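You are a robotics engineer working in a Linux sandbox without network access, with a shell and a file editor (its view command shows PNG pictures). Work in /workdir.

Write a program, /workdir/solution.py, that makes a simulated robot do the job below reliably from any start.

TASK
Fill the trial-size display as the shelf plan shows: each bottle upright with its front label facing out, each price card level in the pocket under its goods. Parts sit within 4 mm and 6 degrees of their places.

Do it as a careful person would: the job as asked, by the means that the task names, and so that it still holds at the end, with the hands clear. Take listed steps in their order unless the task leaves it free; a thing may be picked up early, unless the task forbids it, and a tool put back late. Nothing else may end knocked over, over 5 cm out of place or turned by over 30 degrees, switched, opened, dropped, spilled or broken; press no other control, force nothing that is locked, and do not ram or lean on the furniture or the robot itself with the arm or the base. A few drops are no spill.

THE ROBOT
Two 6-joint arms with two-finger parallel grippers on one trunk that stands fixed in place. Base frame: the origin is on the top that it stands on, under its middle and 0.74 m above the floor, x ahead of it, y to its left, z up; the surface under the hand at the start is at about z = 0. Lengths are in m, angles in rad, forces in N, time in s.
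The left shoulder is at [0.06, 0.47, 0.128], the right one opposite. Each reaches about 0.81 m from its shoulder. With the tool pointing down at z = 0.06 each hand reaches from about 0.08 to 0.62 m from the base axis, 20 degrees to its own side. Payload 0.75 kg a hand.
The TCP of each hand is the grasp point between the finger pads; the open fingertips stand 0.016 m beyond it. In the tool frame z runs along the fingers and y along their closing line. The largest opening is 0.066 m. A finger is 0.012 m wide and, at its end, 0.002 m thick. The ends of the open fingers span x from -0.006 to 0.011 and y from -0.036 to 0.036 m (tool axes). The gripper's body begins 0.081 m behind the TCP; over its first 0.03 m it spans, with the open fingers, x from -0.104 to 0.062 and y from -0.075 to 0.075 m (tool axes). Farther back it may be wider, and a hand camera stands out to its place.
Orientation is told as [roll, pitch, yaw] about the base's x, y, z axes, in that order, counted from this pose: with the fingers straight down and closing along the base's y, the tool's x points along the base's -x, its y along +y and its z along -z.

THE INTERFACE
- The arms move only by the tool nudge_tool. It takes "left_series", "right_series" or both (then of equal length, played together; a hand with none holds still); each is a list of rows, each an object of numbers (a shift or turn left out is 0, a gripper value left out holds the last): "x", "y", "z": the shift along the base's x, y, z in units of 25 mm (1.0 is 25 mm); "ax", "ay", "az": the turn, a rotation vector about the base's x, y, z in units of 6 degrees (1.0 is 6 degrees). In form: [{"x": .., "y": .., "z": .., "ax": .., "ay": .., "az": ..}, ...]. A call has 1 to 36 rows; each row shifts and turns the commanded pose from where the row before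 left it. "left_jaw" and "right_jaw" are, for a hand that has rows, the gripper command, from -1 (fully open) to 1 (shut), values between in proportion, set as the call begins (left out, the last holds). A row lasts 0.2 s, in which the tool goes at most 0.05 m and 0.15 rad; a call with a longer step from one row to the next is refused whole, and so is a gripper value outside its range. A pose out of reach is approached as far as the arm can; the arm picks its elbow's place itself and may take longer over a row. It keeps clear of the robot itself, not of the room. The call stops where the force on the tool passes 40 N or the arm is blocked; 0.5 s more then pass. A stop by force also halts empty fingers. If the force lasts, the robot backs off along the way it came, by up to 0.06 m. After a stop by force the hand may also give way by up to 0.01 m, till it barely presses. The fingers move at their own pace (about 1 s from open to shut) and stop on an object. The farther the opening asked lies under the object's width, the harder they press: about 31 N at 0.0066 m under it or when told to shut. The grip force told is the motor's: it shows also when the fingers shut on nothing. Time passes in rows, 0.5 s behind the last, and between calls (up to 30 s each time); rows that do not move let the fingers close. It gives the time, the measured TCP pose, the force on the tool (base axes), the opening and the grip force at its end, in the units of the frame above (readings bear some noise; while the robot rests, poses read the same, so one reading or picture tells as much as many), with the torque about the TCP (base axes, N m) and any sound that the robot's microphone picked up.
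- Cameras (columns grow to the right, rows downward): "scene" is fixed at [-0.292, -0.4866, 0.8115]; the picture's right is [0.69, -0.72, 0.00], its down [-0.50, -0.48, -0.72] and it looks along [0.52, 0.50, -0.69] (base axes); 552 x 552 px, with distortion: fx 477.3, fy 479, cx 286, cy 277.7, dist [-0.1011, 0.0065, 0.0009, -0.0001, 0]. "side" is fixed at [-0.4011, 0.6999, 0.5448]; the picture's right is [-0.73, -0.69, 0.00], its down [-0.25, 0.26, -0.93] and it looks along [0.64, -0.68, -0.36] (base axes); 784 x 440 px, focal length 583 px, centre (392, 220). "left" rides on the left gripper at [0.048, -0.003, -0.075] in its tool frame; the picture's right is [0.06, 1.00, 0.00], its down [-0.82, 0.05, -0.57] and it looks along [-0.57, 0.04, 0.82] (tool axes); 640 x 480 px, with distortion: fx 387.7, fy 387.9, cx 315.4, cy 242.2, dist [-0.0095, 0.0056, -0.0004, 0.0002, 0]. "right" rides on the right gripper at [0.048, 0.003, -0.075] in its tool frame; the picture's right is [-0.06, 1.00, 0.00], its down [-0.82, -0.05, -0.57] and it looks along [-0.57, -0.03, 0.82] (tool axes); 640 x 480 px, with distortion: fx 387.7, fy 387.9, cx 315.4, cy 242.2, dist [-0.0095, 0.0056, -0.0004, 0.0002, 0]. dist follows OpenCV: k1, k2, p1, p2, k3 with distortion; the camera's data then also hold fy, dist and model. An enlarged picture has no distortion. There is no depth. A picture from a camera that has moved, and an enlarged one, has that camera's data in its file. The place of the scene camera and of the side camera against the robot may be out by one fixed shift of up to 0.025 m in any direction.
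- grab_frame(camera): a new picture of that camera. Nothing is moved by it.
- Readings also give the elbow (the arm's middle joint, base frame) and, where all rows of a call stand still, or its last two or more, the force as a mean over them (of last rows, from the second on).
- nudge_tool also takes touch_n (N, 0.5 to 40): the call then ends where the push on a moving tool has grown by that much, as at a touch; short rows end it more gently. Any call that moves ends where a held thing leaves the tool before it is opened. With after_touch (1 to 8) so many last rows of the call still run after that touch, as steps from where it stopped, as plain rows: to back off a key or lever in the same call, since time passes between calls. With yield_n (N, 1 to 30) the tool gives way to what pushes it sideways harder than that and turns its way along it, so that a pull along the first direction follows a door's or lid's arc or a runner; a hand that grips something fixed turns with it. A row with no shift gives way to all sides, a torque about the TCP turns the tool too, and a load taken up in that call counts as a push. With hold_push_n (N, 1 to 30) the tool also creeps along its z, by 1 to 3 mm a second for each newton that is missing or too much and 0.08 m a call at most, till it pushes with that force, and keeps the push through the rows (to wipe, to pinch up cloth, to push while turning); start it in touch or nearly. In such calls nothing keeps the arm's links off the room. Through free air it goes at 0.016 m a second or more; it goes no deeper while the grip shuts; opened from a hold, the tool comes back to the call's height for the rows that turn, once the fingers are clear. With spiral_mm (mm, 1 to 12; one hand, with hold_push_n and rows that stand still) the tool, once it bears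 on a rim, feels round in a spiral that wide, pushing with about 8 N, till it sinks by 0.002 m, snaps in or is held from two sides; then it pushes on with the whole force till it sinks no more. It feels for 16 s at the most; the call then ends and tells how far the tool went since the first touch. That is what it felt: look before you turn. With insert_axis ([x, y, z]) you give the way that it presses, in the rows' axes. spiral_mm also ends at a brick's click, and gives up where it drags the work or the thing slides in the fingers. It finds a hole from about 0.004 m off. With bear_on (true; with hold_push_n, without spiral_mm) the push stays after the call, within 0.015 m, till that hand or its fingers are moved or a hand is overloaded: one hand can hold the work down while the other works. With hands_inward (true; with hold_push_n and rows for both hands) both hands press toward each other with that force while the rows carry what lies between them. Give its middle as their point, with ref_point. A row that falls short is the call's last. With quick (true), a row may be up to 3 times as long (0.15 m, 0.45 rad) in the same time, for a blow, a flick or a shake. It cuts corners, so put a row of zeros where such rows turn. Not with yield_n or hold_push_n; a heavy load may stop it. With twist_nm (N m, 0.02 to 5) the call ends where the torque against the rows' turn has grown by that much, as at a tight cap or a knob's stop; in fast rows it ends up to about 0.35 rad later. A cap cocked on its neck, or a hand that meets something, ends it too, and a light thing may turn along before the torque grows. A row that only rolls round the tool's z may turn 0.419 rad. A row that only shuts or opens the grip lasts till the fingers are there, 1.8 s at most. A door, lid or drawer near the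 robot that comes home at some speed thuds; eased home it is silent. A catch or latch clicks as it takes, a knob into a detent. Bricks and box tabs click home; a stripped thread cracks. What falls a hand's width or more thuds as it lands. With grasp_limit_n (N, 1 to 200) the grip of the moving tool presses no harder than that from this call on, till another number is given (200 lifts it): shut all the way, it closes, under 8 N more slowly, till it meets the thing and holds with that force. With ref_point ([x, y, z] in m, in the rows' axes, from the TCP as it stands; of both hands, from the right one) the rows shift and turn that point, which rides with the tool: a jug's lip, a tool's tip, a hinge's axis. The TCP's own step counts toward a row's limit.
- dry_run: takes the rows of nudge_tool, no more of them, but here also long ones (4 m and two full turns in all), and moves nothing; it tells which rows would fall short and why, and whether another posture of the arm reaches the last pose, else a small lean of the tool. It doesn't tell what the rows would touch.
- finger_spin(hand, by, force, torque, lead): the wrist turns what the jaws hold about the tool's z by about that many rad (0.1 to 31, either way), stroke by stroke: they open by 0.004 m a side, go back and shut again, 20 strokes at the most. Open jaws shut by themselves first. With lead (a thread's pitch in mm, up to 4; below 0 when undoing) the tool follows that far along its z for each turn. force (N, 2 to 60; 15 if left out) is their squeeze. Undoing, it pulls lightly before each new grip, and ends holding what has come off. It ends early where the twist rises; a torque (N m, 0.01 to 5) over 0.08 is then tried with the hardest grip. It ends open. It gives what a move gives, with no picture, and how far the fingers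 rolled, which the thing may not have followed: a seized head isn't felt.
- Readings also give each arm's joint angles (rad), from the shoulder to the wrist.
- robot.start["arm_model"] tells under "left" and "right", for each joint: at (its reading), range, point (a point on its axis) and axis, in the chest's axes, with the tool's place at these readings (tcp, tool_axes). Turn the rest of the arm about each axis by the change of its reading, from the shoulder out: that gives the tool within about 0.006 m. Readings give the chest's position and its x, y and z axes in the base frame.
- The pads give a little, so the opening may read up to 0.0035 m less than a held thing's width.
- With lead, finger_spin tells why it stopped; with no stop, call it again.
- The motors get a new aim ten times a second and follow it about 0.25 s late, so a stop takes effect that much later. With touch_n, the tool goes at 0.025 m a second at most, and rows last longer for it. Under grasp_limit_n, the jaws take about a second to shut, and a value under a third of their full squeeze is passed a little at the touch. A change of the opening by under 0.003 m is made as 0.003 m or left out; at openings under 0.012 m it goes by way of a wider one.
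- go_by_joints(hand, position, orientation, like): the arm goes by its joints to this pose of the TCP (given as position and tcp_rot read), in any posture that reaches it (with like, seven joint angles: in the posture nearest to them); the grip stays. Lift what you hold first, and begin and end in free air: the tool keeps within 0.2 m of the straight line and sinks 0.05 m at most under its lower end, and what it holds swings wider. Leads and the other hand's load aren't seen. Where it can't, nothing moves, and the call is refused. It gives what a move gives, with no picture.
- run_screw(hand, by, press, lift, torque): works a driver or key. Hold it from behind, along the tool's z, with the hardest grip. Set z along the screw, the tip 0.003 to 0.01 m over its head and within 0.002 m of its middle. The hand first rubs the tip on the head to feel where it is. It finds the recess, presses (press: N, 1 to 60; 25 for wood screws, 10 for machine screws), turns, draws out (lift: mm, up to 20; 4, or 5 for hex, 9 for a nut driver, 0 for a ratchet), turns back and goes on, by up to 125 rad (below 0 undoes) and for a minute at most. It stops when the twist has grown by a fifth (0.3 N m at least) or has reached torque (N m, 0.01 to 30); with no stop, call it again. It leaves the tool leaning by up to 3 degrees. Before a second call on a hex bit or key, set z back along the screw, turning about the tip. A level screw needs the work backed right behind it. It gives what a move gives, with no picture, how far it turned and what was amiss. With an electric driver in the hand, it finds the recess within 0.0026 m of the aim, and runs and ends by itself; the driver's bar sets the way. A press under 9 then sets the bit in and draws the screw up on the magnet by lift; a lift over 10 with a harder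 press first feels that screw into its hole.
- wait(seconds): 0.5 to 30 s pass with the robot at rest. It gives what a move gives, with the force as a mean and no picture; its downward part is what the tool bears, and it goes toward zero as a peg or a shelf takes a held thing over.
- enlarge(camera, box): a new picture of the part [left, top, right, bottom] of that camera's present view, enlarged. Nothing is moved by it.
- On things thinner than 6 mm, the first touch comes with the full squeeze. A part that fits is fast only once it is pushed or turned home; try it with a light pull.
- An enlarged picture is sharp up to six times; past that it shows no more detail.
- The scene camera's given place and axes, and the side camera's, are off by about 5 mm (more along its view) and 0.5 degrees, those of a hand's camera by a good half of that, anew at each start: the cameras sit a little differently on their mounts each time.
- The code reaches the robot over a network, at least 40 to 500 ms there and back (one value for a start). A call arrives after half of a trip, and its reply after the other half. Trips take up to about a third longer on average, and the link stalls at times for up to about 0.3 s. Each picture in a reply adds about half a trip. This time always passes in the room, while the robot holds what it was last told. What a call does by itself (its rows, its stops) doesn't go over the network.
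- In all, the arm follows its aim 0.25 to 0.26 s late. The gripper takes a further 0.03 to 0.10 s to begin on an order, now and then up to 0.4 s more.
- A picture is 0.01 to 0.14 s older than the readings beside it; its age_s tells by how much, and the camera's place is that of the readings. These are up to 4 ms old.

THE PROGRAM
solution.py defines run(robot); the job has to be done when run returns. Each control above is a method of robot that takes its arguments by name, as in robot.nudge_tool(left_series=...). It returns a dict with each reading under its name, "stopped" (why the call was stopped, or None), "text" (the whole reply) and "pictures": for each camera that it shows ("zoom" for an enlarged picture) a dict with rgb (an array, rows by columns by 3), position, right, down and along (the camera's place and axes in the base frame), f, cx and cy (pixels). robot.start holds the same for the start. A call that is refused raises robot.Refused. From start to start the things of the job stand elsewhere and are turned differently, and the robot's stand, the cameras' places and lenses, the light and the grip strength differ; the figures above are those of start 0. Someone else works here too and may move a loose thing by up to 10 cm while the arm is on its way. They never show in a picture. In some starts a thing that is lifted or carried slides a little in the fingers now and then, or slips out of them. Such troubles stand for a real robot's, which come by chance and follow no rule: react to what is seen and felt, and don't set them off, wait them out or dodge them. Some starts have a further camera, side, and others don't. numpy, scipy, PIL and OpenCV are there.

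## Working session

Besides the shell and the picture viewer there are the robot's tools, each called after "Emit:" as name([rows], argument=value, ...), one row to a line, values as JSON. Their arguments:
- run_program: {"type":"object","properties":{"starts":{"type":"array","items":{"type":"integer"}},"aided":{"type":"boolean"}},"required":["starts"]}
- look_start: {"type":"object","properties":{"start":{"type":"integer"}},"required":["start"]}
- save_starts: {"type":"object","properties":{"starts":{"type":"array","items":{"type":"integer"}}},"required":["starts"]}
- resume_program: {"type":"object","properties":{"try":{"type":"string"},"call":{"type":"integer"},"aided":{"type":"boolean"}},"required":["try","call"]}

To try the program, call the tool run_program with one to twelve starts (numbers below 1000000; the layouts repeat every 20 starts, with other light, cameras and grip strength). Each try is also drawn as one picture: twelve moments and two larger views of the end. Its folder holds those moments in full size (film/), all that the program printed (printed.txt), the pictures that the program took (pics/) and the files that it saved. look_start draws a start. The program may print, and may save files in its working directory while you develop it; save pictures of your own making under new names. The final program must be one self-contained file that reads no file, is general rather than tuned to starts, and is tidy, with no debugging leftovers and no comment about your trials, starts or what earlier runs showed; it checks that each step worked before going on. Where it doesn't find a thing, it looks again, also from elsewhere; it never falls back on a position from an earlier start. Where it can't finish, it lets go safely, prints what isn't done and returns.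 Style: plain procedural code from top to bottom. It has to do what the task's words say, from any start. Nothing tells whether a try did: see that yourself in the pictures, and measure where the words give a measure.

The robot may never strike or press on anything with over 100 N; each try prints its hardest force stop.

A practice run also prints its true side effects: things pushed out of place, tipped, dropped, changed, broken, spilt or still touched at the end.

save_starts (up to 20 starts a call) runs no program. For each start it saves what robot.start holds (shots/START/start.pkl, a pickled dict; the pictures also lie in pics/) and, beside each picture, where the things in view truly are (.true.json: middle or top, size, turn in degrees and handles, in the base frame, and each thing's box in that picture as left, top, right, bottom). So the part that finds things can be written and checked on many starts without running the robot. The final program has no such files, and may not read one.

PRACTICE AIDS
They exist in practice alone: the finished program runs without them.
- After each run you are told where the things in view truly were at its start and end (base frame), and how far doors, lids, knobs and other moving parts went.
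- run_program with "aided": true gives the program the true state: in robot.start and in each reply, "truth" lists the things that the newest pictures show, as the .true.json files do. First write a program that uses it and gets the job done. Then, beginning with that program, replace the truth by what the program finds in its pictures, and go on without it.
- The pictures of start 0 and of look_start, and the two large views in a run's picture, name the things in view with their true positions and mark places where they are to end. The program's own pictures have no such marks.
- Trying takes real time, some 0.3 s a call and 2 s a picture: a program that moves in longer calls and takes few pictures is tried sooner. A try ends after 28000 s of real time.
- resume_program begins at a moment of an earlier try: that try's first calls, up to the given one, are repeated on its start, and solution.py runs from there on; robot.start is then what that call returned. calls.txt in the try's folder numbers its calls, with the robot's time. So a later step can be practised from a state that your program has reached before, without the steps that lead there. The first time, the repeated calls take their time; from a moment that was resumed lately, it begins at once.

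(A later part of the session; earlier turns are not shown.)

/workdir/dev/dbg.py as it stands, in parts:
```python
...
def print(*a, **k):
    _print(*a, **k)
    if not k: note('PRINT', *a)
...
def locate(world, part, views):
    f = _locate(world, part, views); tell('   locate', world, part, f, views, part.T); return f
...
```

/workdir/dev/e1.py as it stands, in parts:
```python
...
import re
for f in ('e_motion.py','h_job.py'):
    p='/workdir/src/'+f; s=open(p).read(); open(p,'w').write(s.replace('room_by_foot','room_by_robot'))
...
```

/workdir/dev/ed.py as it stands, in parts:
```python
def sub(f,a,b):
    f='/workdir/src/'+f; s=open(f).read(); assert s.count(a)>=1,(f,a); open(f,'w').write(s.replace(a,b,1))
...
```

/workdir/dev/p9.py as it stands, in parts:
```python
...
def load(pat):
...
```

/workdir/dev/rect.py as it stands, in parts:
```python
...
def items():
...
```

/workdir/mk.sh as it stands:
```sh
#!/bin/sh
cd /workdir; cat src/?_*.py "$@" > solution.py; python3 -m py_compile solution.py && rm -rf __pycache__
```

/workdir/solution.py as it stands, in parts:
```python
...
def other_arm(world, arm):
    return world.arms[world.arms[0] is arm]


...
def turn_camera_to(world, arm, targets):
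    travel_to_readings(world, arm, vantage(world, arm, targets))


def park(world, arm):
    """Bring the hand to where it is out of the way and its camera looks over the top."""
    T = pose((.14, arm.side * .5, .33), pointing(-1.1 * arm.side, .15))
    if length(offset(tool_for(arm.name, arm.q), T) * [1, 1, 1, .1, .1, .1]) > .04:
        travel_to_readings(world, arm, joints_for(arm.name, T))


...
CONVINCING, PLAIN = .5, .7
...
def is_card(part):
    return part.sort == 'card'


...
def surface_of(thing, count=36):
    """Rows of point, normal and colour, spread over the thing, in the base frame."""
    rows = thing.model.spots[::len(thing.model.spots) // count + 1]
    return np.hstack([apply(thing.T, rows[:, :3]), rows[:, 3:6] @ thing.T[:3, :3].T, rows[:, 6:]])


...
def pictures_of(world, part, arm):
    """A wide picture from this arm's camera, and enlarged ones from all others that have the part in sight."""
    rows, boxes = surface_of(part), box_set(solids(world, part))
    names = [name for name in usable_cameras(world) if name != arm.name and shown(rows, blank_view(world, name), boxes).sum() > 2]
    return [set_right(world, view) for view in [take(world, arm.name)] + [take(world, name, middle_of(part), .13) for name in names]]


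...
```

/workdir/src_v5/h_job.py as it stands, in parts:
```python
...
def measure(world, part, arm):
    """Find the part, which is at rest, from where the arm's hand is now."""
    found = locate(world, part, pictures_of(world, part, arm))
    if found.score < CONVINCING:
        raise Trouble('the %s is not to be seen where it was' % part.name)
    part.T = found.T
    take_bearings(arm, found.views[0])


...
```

View /workdir/v/a.png

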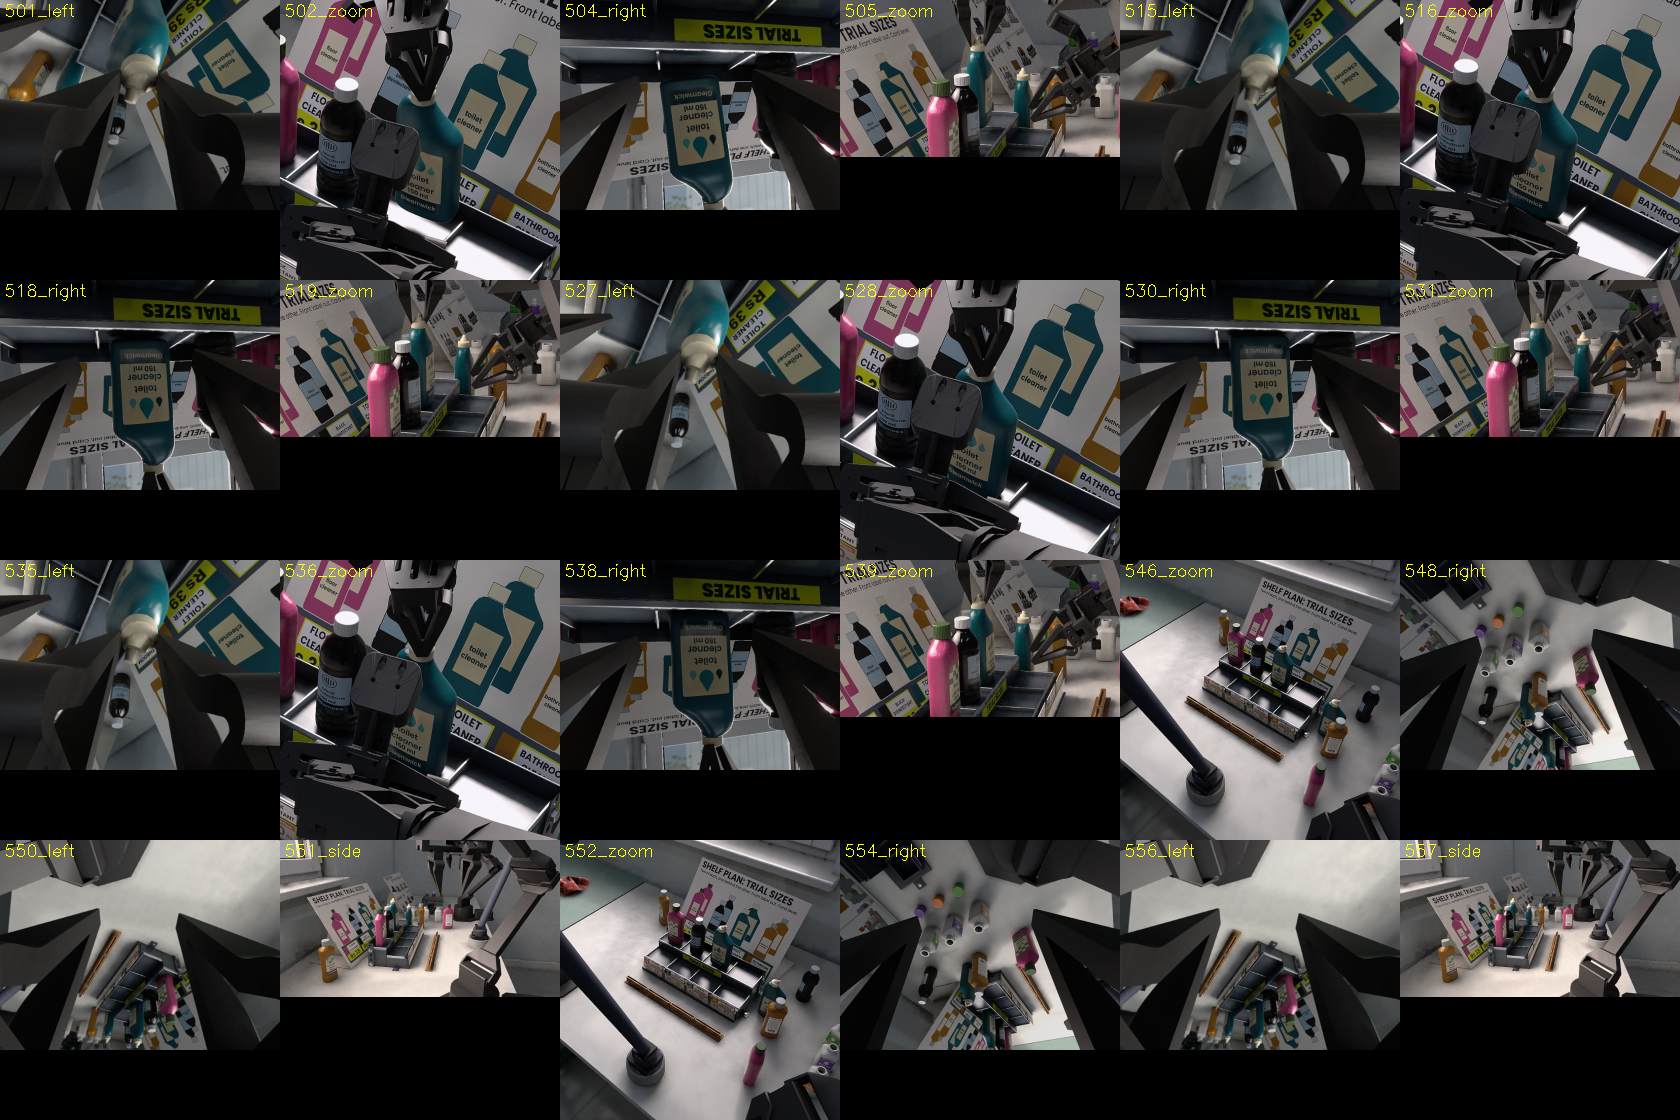

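```bash
cd /workdir && python3 - <<'E'
import json,glob
for n in ('501_left','515_left','527_left','535_left'):
    d=json.load(open(f'runs/046_start289/pics/{n}.json')); print(n,{k:v for k,v in d.items() if k in('position','along','right','down')})
E
sed -n 1,200p src/c_arms.py
```

```text
501_left {'position': [0.363, 0.0983, 0.3104], 'right': [0.8224, 0.565, -0.068], 'down': [0.4071, -0.5005, 0.7641], 'along': [0.3976, -0.656, -0.6416]}
515_left {'position': [0.3681, 0.0944, 0.2986], 'right': [0.8413, 0.5382, -0.0498], 'down': [0.4097, -0.5749, 0.7082], 'along': [0.3526, -0.6163, -0.7042]}
527_left {'position': [0.3694, 0.0943, 0.2948], 'right': [0.8481, 0.527, -0.0557], 'down': [0.4079, -0.5821, 0.7034], 'along': [0.3383, -0.6192, -0.7086]}
535_left {'position': [0.3691, 0.0948, 0.2912], 'right': [0.8503, 0.5235, -0.0545], 'down': [0.4027, -0.5804, 0.7078], 'along': [0.3389, -0.6238, -0.7044]}
# ---------------------------------------------------------------- the arms

SHOULDERS = {'left': np.array([.06, .47, .128]), 'right': np.array([.06, -.47, .128])}
UPPER_ARM, FOREARM, HAND = np.array([.06, 0, .3]), .3, .2
JOINT_RANGES = np.array([(-2.9, 2.9), (-1.7, 1.15), (.4, 2.95), (-2.7, 2.7), (.35, 2.1), (-2.85, 2.85)])
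FLANGE = np.array([[0, 0, 1.], [0, 1, 0], [-1, 0, 0]])
OPEN = .066
# A finger and its root, each by two cross-sections in mm: z, extent in x, and extent outward from the pad.
FINGER_PIECES = [[(17, (-2.5, 10.5), (-.7, 3.5)), (-50, (-15, 27.5), (-.7, 21))], [(-49, (-15, 29), (0, 32)), (-72, (-15, 31), (0, 32))]]
ROW_UNITS = np.r_[[25 * MM] * 3, [6 * DEG] * 3]
FRICTION = np.array([1.5, 11, 5, 1.5, 2, 1.5]) * 1e-3
USUAL_SAG = np.array([0, -8, -10, 0, 0, 0]) * 1e-3
LEVERS = np.array([.45, .45, .4, .2, .25, .12])
MARGIN = 22 * MM
MORE_THAN_FRICTION = 24
# Where the left hand looks the top over from: x, y from the display's middle, z, azimuth and pitch.
# The right hand does the mirror image.
LOOKOUTS = [(.16, .16, .35, -.2, -.15), (.4, .4, .34, -1.75, .1)]
INNERMOST = .16
# What is calibrated for each arm, by its likely size: the joints' offsets, the place of the arm's foot,
# and the camera's pose on the hand.
LIKELY_ERRORS = np.r_[[.04] * 6, [.015, .015, .002], [.5 * MM] * 3, [.3 * DEG] * 3]


def elbow_and_wrist(name, q):
    upper = about(2, q[..., 0]) @ about(1, q[..., 1])
    fore = upper @ about(1, q[..., 2] - np.pi / 2)
    elbow = SHOULDERS[name] + upper @ UPPER_ARM
    return elbow, elbow + FOREARM * fore[..., 0], fore


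def tool_for(name, q):
    _, wrist, fore = elbow_and_wrist(name, q)
    axes = fore @ about(0, q[..., 3]) @ about(1, q[..., 4]) @ about(0, q[..., 5]) @ FLANGE
    return pose(wrist + HAND * axes[..., 2], axes)


def joints_for(name, T):
    x, y, z = np.moveaxis(T[..., :3, 3] - HAND * T[..., :3, 2] - SHOULDERS[name], -1, 0)
    upper, bend, span = length(UPPER_ARM), np.arctan2(UPPER_ARM[0], UPPER_ARM[2]), np.sqrt(x * x + y * y + z * z)
    waist = np.arctan2(y, x)
    shoulder = (np.arctan2(np.hypot(x, y), z) - bend
                - np.arccos(np.clip((upper ** 2 + span ** 2 - FOREARM ** 2) / (2 * upper * span), -1, 1)))
    elbow = np.pi + bend - np.arccos(np.clip((upper ** 2 + FOREARM ** 2 - span ** 2) / (2 * upper * FOREARM), -1, 1))
    M = about(1, np.pi / 2 - shoulder - elbow) @ about(2, -waist) @ T[..., :3, :3] @ FLANGE.T
    return np.stack([waist, shoulder, elbow, np.arctan2(M[..., 1, 0], -M[..., 2, 0]),
                     np.arccos(np.clip(M[..., 0, 0], -1, 1)), np.arctan2(M[..., 0, 1], M[..., 0, 2])], -1)


def true_tool(arm, q, errors=None):
    errors = arm.errors if errors is None else errors
    return arm.fix @ pose(errors[..., 6:9]) @ tool_for(arm.name, q + errors[..., :6])


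def true_camera(arm, q, errors=None):
    errors = arm.errors if errors is None else errors
    return true_tool(arm, q, errors) @ nudged(arm.mount, errors[..., 9:])


def readings_for(arm, T):
    """The joint readings at which the tool truly has the pose T."""
    return joints_for(arm.name, inverse(arm.fix @ pose(arm.errors[6:9])) @ T) - arm.errors[:6]


def read_tool(reply, name):
    return pose(reply[name + '_position'], Rotation.from_euler('xyz', reply[name + '_tcp_rot']).as_matrix() @ FINGERS_DOWN)


def make_arm(start, name):
    T, gap = read_tool(start, name), start[name + '_finger_gap']
    q = joints_for(name, T)
    aim = tool_for(name, q + USUAL_SAG)
    if length(start[name + '_tcp_rot']) < .04:
        aim[:3, :3] = FINGERS_DOWN
    return Record(name=name, side=1 if name == 'left' else -1, q=q, aim=aim, gap=gap, sag=USUAL_SAG, held=None,
                  mount=inverse(T) @ make_view(start['pictures'][name]).T, errors=np.zeros(len(LIKELY_ERRORS)), fix=pose(), sightings=[])


def take_bearings(arm, view):
    """Correct the arm's model, until it travels on, so that its camera is where this view was found to be."""
    arm.fix = view.T @ inverse(true_camera(arm, view.q)) @ arm.fix


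def calibrate(arm):
    """Fit the arm's errors to all the camera poses that were measured against the display so far."""
    readings, seen, covariances = map(np.array, zip(*arm.sightings))
    arm.fix = pose()
    trials = np.vstack([0 * LIKELY_ERRORS, np.diag(LIKELY_ERRORS) / 100])
    weights = np.linalg.inv(covariances + spread(1, 1, .25, .25))
    for _ in range(4):
        told = true_camera(arm, np.repeat(readings, len(trials), 0), np.tile(arm.errors + trials, (len(seen), 1)))
        misses = offset(np.repeat(seen, len(trials), 0), told).reshape(len(seen), -1, 6)
        J, miss = (misses[:, :1] - misses[:, 1:]) * 100, misses[:, 0]
        pulls = J @ weights / (1 + np.einsum('ki,kij,kj->k', miss, weights, miss) / 40)[:, None, None]
        H = np.einsum('kai,kbi->ab', pulls, J) + np.eye(len(LIKELY_ERRORS))
        arm.errors = arm.errors + LIKELY_ERRORS * np.linalg.solve(H, np.einsum('kai,ki->a', pulls, miss) - arm.errors / LIKELY_ERRORS)
```

```bash
cd /workdir/dev && python3 - <<'E'
from ed import sub
sub('h_job.py','''    """Find the part, which is at rest, from where the arm's hand is now."""
    found = locate(world, part, pictures_of(world, part, arm))
    if found.score < CONVINCING:
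''','''    """Find the part, which is at rest, from where the arm's hand is now. A card seen edge-on may need the other hand's camera."""
    found = locate(world, part, pictures_of(world, part, arm))
    if found.score < CONVINCING and is_card(part):
        turn_camera_to(world, other_arm(world, arm), surface_of(part))
        found = locate(world, part, pictures_of(world, part, arm))
        park(world, other_arm(world, arm))
    if found.score < CONVINCING:
''')
E
cd /workdir && diff src/h_job.py src_v5/h_job.py; ./mk.sh dev/dbg.py && wc -l solution.py
```

```text
192c192
<     """Find the part, which is at rest, from where the arm's hand is now. A card seen edge-on may need the other hand's camera."""
---
>     """Find the part, which is at rest, from where the arm's hand is now."""
194,197d193
<     if found.score < CONVINCING and is_card(part):
<         turn_camera_to(world, other_arm(world, arm), surface_of(part))
<         found = locate(world, part, pictures_of(world, part, arm))
<         park(world, other_arm(world, arm))
2114 solution.py
```

Emit:
run_program(starts=[293,297,298], aided=true)

```text
start 293: the program ran to its end; ended at 2351 s after 1151 calls; force stops 0; side effects: none; picture: runs/048_start293/film.png
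truly, at the start (base frame, m): trial floor cleaner bottle middle [0.123, -0.158, 0.073], turned -16.0 degrees; trial floor cleaner bottle middle [0.4, 0.349, 0.073], turned 68.0 degrees; trial floor cleaner price card middle [0.202, 0.034, 0.031], turned -90.0 degrees; trial disinfectant bottle middle [0.124, 0.305, 0.066], turned 6.0 degrees; trial disinfectant bottle middle [0.467, -0.197, 0.066], turned 180.0 degrees; trial disinfectant price card middle [0.202, 0.218, 0.031], turned -90.0 degrees; trial toilet cleaner bottle middle [0.375, -0.19, 0.075], turned 131.0 degrees; trial toilet cleaner bottle middle [0.288, 0.355, 0.075], turned 76.0 degrees; trial toilet cleaner price card middle [0.202, -0.058, 0.031], turned -90.0 degrees; trial bathroom cleaner bottle middle [0.278, -0.209, 0.073], turned 63.0 degrees; trial bathroom cleaner bottle middle [0.547, 0.357, 0.073], turned -138.0 degrees; trial bathroom cleaner price card middle [0.202, 0.126, 0.031], turned -90.0 degrees; lavender tester bottle middle [0.3, -0.355, 0.046], turned -78.0 degrees; lime tester bottle middle [0.38, -0.355, 0.046], turned -110.0 degrees; sandal tester bottle middle [0.22, -0.355, 0.046], turned -82.0 degrees; shelf plan middle [0.603, 0.08, 0.133], turned -90.0 degrees
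truly, at the end (base frame, m): trial floor cleaner bottle middle [0.329, 0.215, 0.115], turned -90.0 degrees; trial floor cleaner bottle middle [0.398, 0.215, 0.145], turned -90.0 degrees; trial floor cleaner price card middle [0.281, 0.215, 0.038], turned -90.0 degrees; trial disinfectant bottle middle [0.397, 0.124, 0.138], turned -90.0 degrees; trial disinfectant bottle middle [0.33, 0.125, 0.108], turned -90.0 degrees; trial disinfectant price card middle [0.28, 0.124, 0.038], turned -90.0 degrees; trial toilet cleaner bottle middle [0.33, 0.035, 0.117], turned -89.0 degrees; trial toilet cleaner bottle middle [0.397, 0.035, 0.147], turned -91.0 degrees; trial toilet cleaner price card middle [0.281, 0.035, 0.038], turned -90.0 degrees; trial bathroom cleaner bottle middle [0.397, -0.055, 0.145], turned -91.0 degrees; trial bathroom cleaner bottle middle [0.329, -0.056, 0.115], turned -89.0 degrees; trial bathroom cleaner price card middle [0.281, -0.055, 0.038], turned -90.0 degrees; tester card middle [0.201, -0.61, 0.033], turned -90.0 degrees; sandal tester bottle middle [0.22, -0.355, 0.046], turned -82.0 degrees; green spray cap middle [0.235, -0.43, 0.013], turned -90.0 degrees; orange spray cap middle [0.295, -0.43, 0.013], turned -90.0 degrees
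mem 354 cpu 206 pics 373 calls 1151 time 2349.8

start 297: the program ran to its end; ended at 1905 s after 967 calls; force stops 0; side effects: none; picture: runs/048_start297/film.png
truly, at the start (base frame, m): trial floor cleaner bottle middle [0.145, -0.008, 0.073], turned -59.0 degrees; trial floor cleaner bottle middle [0.389, 0.417, 0.073], turned -126.0 degrees; trial floor cleaner price card middle [0.202, 0.134, 0.031], turned -90.0 degrees; trial disinfectant bottle middle [0.23, 0.439, 0.023], turned 151.0 degrees; trial disinfectant bottle middle [0.541, -0.087, 0.066], turned 97.0 degrees; trial disinfectant price card middle [0.202, 0.318, 0.031], turned -90.0 degrees; trial toilet cleaner bottle middle [0.37, -0.131, 0.075], turned -106.0 degrees; trial toilet cleaner bottle middle [0.307, 0.452, 0.075], turned 100.0 degrees; trial toilet cleaner price card middle [0.202, 0.042, 0.031], turned -90.0 degrees; trial bathroom cleaner bottle middle [0.278, -0.041, 0.073], turned 103.0 degrees; trial bathroom cleaner bottle middle [0.499, 0.476, 0.073], turned -136.0 degrees; trial bathroom cleaner price card middle [0.202, 0.226, 0.031], turned -90.0 degrees; lavender tester bottle middle [0.3, -0.255, 0.046], turned -78.0 degrees; sandal tester bottle middle [0.22, -0.255, 0.046], turned -82.0 degrees; lime tester bottle middle [0.38, -0.255, 0.046], turned -110.0 degrees; shelf plan middle [0.56, 0.184, 0.133], turned -95.0 degrees
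truly, at the end (base frame, m): trial floor cleaner bottle middle [0.398, 0.314, 0.145], turned -90.0 degrees; trial floor cleaner bottle middle [0.329, 0.314, 0.115], turned -90.0 degrees; trial floor cleaner price card middle [0.28, 0.315, 0.038], turned -90.0 degrees; trial disinfectant bottle middle [0.398, 0.224, 0.138], turned -90.0 degrees; trial disinfectant bottle middle [0.329, 0.225, 0.108], turned -91.0 degrees; trial disinfectant price card middle [0.28, 0.224, 0.038], turned -90.0 degrees; trial toilet cleaner bottle middle [0.329, 0.135, 0.117], turned -91.0 degrees; trial toilet cleaner bottle middle [0.396, 0.135, 0.147], turned -90.0 degrees; trial toilet cleaner price card middle [0.28, 0.134, 0.038], turned -90.0 degrees; trial bathroom cleaner bottle middle [0.33, 0.044, 0.115], turned -89.0 degrees; trial bathroom cleaner bottle middle [0.398, 0.045, 0.145], turned -88.0 degrees; trial bathroom cleaner price card middle [0.28, 0.045, 0.038], turned -90.0 degrees; tester card middle [0.201, -0.51, 0.033], turned -90.0 degrees; green spray cap middle [0.235, -0.33, 0.013], turned -90.0 degrees; green scent cartridge middle [0.24, -0.7, 0.026], turned -90.0 degrees; sandal tester bottle middle [0.22, -0.255, 0.046], turned -82.0 degrees
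mem 365 cpu 176 pics 326 calls 967 time 1904.1

start 298: the program ran to its end; ended at 2360 s after 1101 calls; force stops 0; side effects: none; picture: runs/048_start298/film.png
truly, at the start (base frame, m): trial floor cleaner bottle middle [0.103, -0.191, 0.073], turned 10.0 degrees; trial floor cleaner bottle middle [0.357, 0.388, 0.073], turned 90.0 degrees; trial floor cleaner price card middle [0.202, 0.034, 0.031], turned -90.0 degrees; trial disinfectant bottle middle [0.09, 0.305, 0.066], turned 48.0 degrees; trial disinfectant bottle middle [0.468, -0.21, 0.066], turned 122.0 degrees; trial disinfectant price card middle [0.202, 0.218, 0.031], turned -90.0 degrees; trial toilet cleaner bottle middle [0.379, -0.216, 0.075], turned -146.0 degrees; trial toilet cleaner bottle middle [0.286, 0.396, 0.075], turned -83.0 degrees; trial toilet cleaner price card middle [0.202, -0.058, 0.031], turned -90.0 degrees; trial bathroom cleaner bottle middle [0.258, -0.12, 0.073], turned 84.0 degrees; trial bathroom cleaner bottle middle [0.537, 0.341, 0.073], turned -146.0 degrees; trial bathroom cleaner price card middle [0.202, 0.126, 0.031], turned -90.0 degrees; shelf plan middle [0.564, 0.071, 0.133], turned -88.0 degrees; lavender tester bottle middle [0.3, -0.355, 0.046], turned -78.0 degrees; lime tester bottle middle [0.38, -0.355, 0.046], turned -110.0 degrees; sandal tester bottle middle [0.22, -0.355, 0.046], turned -82.0 degrees
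truly, at the end (base frame, m): trial floor cleaner bottle middle [0.329, 0.215, 0.115], turned -90.0 degrees; trial floor cleaner bottle middle [0.397, 0.214, 0.145], turned -91.0 degrees; trial floor cleaner price card middle [0.281, 0.215, 0.038], turned -90.0 degrees; trial disinfectant bottle middle [0.397, 0.125, 0.138], turned -91.0 degrees; trial disinfectant bottle middle [0.329, 0.124, 0.108], turned -91.0 degrees; trial disinfectant price card middle [0.281, 0.125, 0.038], turned -90.0 degrees; trial toilet cleaner bottle middle [0.33, 0.035, 0.117], turned -90.0 degrees; trial toilet cleaner bottle middle [0.396, 0.035, 0.147], turned -90.0 degrees; trial toilet cleaner price card middle [0.28, 0.034, 0.038], turned -90.0 degrees; trial bathroom cleaner bottle middle [0.397, -0.055, 0.145], turned -91.0 degrees; trial bathroom cleaner bottle middle [0.329, -0.056, 0.115], turned -90.0 degrees; trial bathroom cleaner price card middle [0.28, -0.054, 0.038], turned -90.0 degrees; tester card middle [0.201, -0.61, 0.033], turned -90.0 degrees; sandal tester bottle middle [0.22, -0.355, 0.046], turned -82.0 degrees; green spray cap middle [0.235, -0.43, 0.013], turned -90.0 degrees; orange spray cap middle [0.295, -0.43, 0.013], turned -90.0 degrees
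mem 368 cpu 222 pics 368 calls 1101 time 2358.9
```

```bash
cd /workdir && for r in 048_start293 048_start297 048_start298; do echo == $r; cat runs/$r/printed.txt; grep -A1 "locate.*card.*score 0\.[0-4]" runs/$r/log.txt | sed 's/ sd \[[^]]*\]//; s/cleaner //; s/  */ /g' | cut -c1-200; grep -A12 "locate.*card.*score 0\.[0-4]" runs/$r/log.txt | grep "locate" | sed 's/ sd \[[^]]*\]//; s/cleaner //; s/  */ /g' | cut -c1-200; grep -c "STOP\|SOUND" runs/$r/log.txt; done; ./mk.sh; awk 'length>140' solution.py | wc -l; cp solution.py solution_v6.py; rm -rf src_v6; cp -r src src_v6; grep -n "open(\|pickle\|truth\|DBG" solution.py
```

```text
== 048_start293
mem 354 cpu 206 pics 373 calls 1151 time 2349.8
0
== 048_start297
mem 365 cpu 176 pics 326 calls 967 time 1904.1
130 locate floor card im11-11 score 0.48 q 0.45 col 0.00 front 1.0 at [194.3 125.1 3.1] -0 tilt 1 | err [ 0.6 -0.1 -1.4] yaw 0 truetilt 2 moved [0. 0. 0.2 0. 0. 0.4] le26/48
141 locate floor card im12-13 score 0.87 q 0.78 col 0.54 front 1.0 at [194.3 125.2 3.4] -0 tilt 1 | err [ 0.6 -0.1 -1.1] yaw 0 truetilt 2 moved [-0. 0. 0.4 0.2 0.1 0.3] le26/48 ri194/226
--
264 locate disinfectant card im30-30 score 0.47 q 0.44 col 0.00 front 1.0 at [193.7 309.5 3.8] -0 tilt 1 | err [-0.8 0.3 -0.7] yaw 0 truetilt 2 moved [-0.8 0. 0.2 0. -0.3 0.5] le26/50
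279 locate disinfectant card im31-32 score 0.75 q 0.67 col 0.58 front 1.0 at [194.7 308.2 4.1] -0 tilt 2 | err [ 0.1 -1.1 -0.5] yaw 0 truetilt 2 moved [ 0.2 -1.3 0.5 0.2 -0.7 0.5] le26/50 ri166/228
130 locate floor card im11-11 score 0.48 q 0.45 col 0.00 front 1.0 at [194.3 125.1 3.1] -0 tilt 1 | err [ 0.6 -0.1 -1.4] yaw 0 truetilt 2 moved [0. 0. 0.2 0. 0. 0.4] le26/48
141 locate floor card im12-13 score 0.87 q 0.78 col 0.54 front 1.0 at [194.3 125.2 3.4] -0 tilt 1 | err [ 0.6 -0.1 -1.1] yaw 0 truetilt 2 moved [-0. 0. 0.4 0.2 0.1 0.3] le26/48 ri194/226
264 locate disinfectant card im30-30 score 0.47 q 0.44 col 0.00 front 1.0 at [193.7 309.5 3.8] -0 tilt 1 | err [-0.8 0.3 -0.7] yaw 0 truetilt 2 moved [-0.8 0. 0.2 0. -0.3 0.5] le26/50
279 locate disinfectant card im31-32 score 0.75 q 0.67 col 0.58 front 1.0 at [194.7 308.2 4.1] -0 tilt 2 | err [ 0.1 -1.1 -0.5] yaw 0 truetilt 2 moved [ 0.2 -1.3 0.5 0.2 -0.7 0.5] le26/50 ri166/228
0
== 048_start298
mem 368 cpu 222 pics 368 calls 1101 time 2358.9
291 locate floor card im17-17 score 0.49 q 0.46 col 0.00 front 1.0 at [199.3 30.6 3.5] -1 tilt 1 | err [-0.1 -0.3 -1. ] yaw -0 truetilt 2 moved [-0.5 0. 0.1 -0. -0.2 -0.3] le28/52
302 locate floor card im18-20 score 0.86 q 0.77 col 0.49 front 1.0 at [199.8 30.3 3.8] -1 tilt 1 | err [ 0.1 -0.5 -0.7] yaw -0 truetilt 2 moved [-0.1 -0.3 0.4 -0.1 -0.8 -0.3] le27/52 ri177/226 si158/1
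--
428 locate disinfectant card im36-36 score 0.28 q 0.27 col 0.00 front 1.0 at [199.2 215.3 4.3] -1 tilt 1 | err [-1.4 0.5 -0.2] yaw -0 truetilt 2 moved [-0.7 0. 0.2 -0. -0.3 0.1] le16/52
440 locate disinfectant card im37-39 score 0.81 q 0.71 col 0.25 front 1.0 at [200.8 213.6 4.2] -1 tilt 2 | err [-0.3 -1.2 -0.4] yaw -0 truetilt 2 moved [ 0.9 -1.7 0.1 0.1 -1.3 0.1] le23/51 ri158/232 s
--
742 locate bathroom card im79-79 score 0.49 q 0.46 col 0.00 front 1.0 at [199.3 122.6 4.1] -1 tilt 0 | err [-0.4 -0.2 -0.4] yaw -0 truetilt 2 moved [-0.2 0. 0.2 0. -0.1 0.2] le28/52
754 locate bathroom card im80-82 score 0.84 q 0.75 col 0.32 front 1.0 at [200.5 122.2 3.8] -1 tilt 1 | err [ 0.2 -0.6 -0.8] yaw -0 truetilt 2 moved [ 1. -0.4 -0.1 0.2 -1.3 0.2] le26/52 ri176/226 si189
291 locate floor card im17-17 score 0.49 q 0.46 col 0.00 front 1.0 at [199.3 30.6 3.5] -1 tilt 1 | err [-0.1 -0.3 -1. ] yaw -0 truetilt 2 moved [-0.5 0. 0.1 -0. -0.2 -0.3] le28/52
302 locate floor card im18-20 score 0.86 q 0.77 col 0.49 front 1.0 at [199.8 30.3 3.8] -1 tilt 1 | err [ 0.1 -0.5 -0.7] yaw -0 truetilt 2 moved [-0.1 -0.3 0.4 -0.1 -0.8 -0.3] le27/52 ri177/226 si158/1
428 locate disinfectant card im36-36 score 0.28 q 0.27 col 0.00 front 1.0 at [199.2 215.3 4.3] -1 tilt 1 | err [-1.4 0.5 -0.2] yaw -0 truetilt 2 moved [-0.7 0. 0.2 -0. -0.3 0.1] le16/52
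440 locate disinfectant card im37-39 score 0.81 q 0.71 col 0.25 front 1.0 at [200.8 213.6 4.2] -1 tilt 2 | err [-0.3 -1.2 -0.4] yaw -0 truetilt 2 moved [ 0.9 -1.7 0.1 0.1 -1.3 0.1] le23/51 ri158/232 s
742 locate bathroom card im79-79 score 0.49 q 0.46 col 0.00 front 1.0 at [199.3 122.6 4.1] -1 tilt 0 | err [-0.4 -0.2 -0.4] yaw -0 truetilt 2 moved [-0.2 0. 0.2 0. -0.1 0.2] le28/52
754 locate bathroom card im80-82 score 0.84 q 0.75 col 0.32 front 1.0 at [200.5 122.2 3.8] -1 tilt 1 | err [ 0.2 -0.6 -0.8] yaw -0 truetilt 2 moved [ 1. -0.4 -0.1 0.2 -1.3 0.2] le26/52 ri176/226 si189
0
0
```

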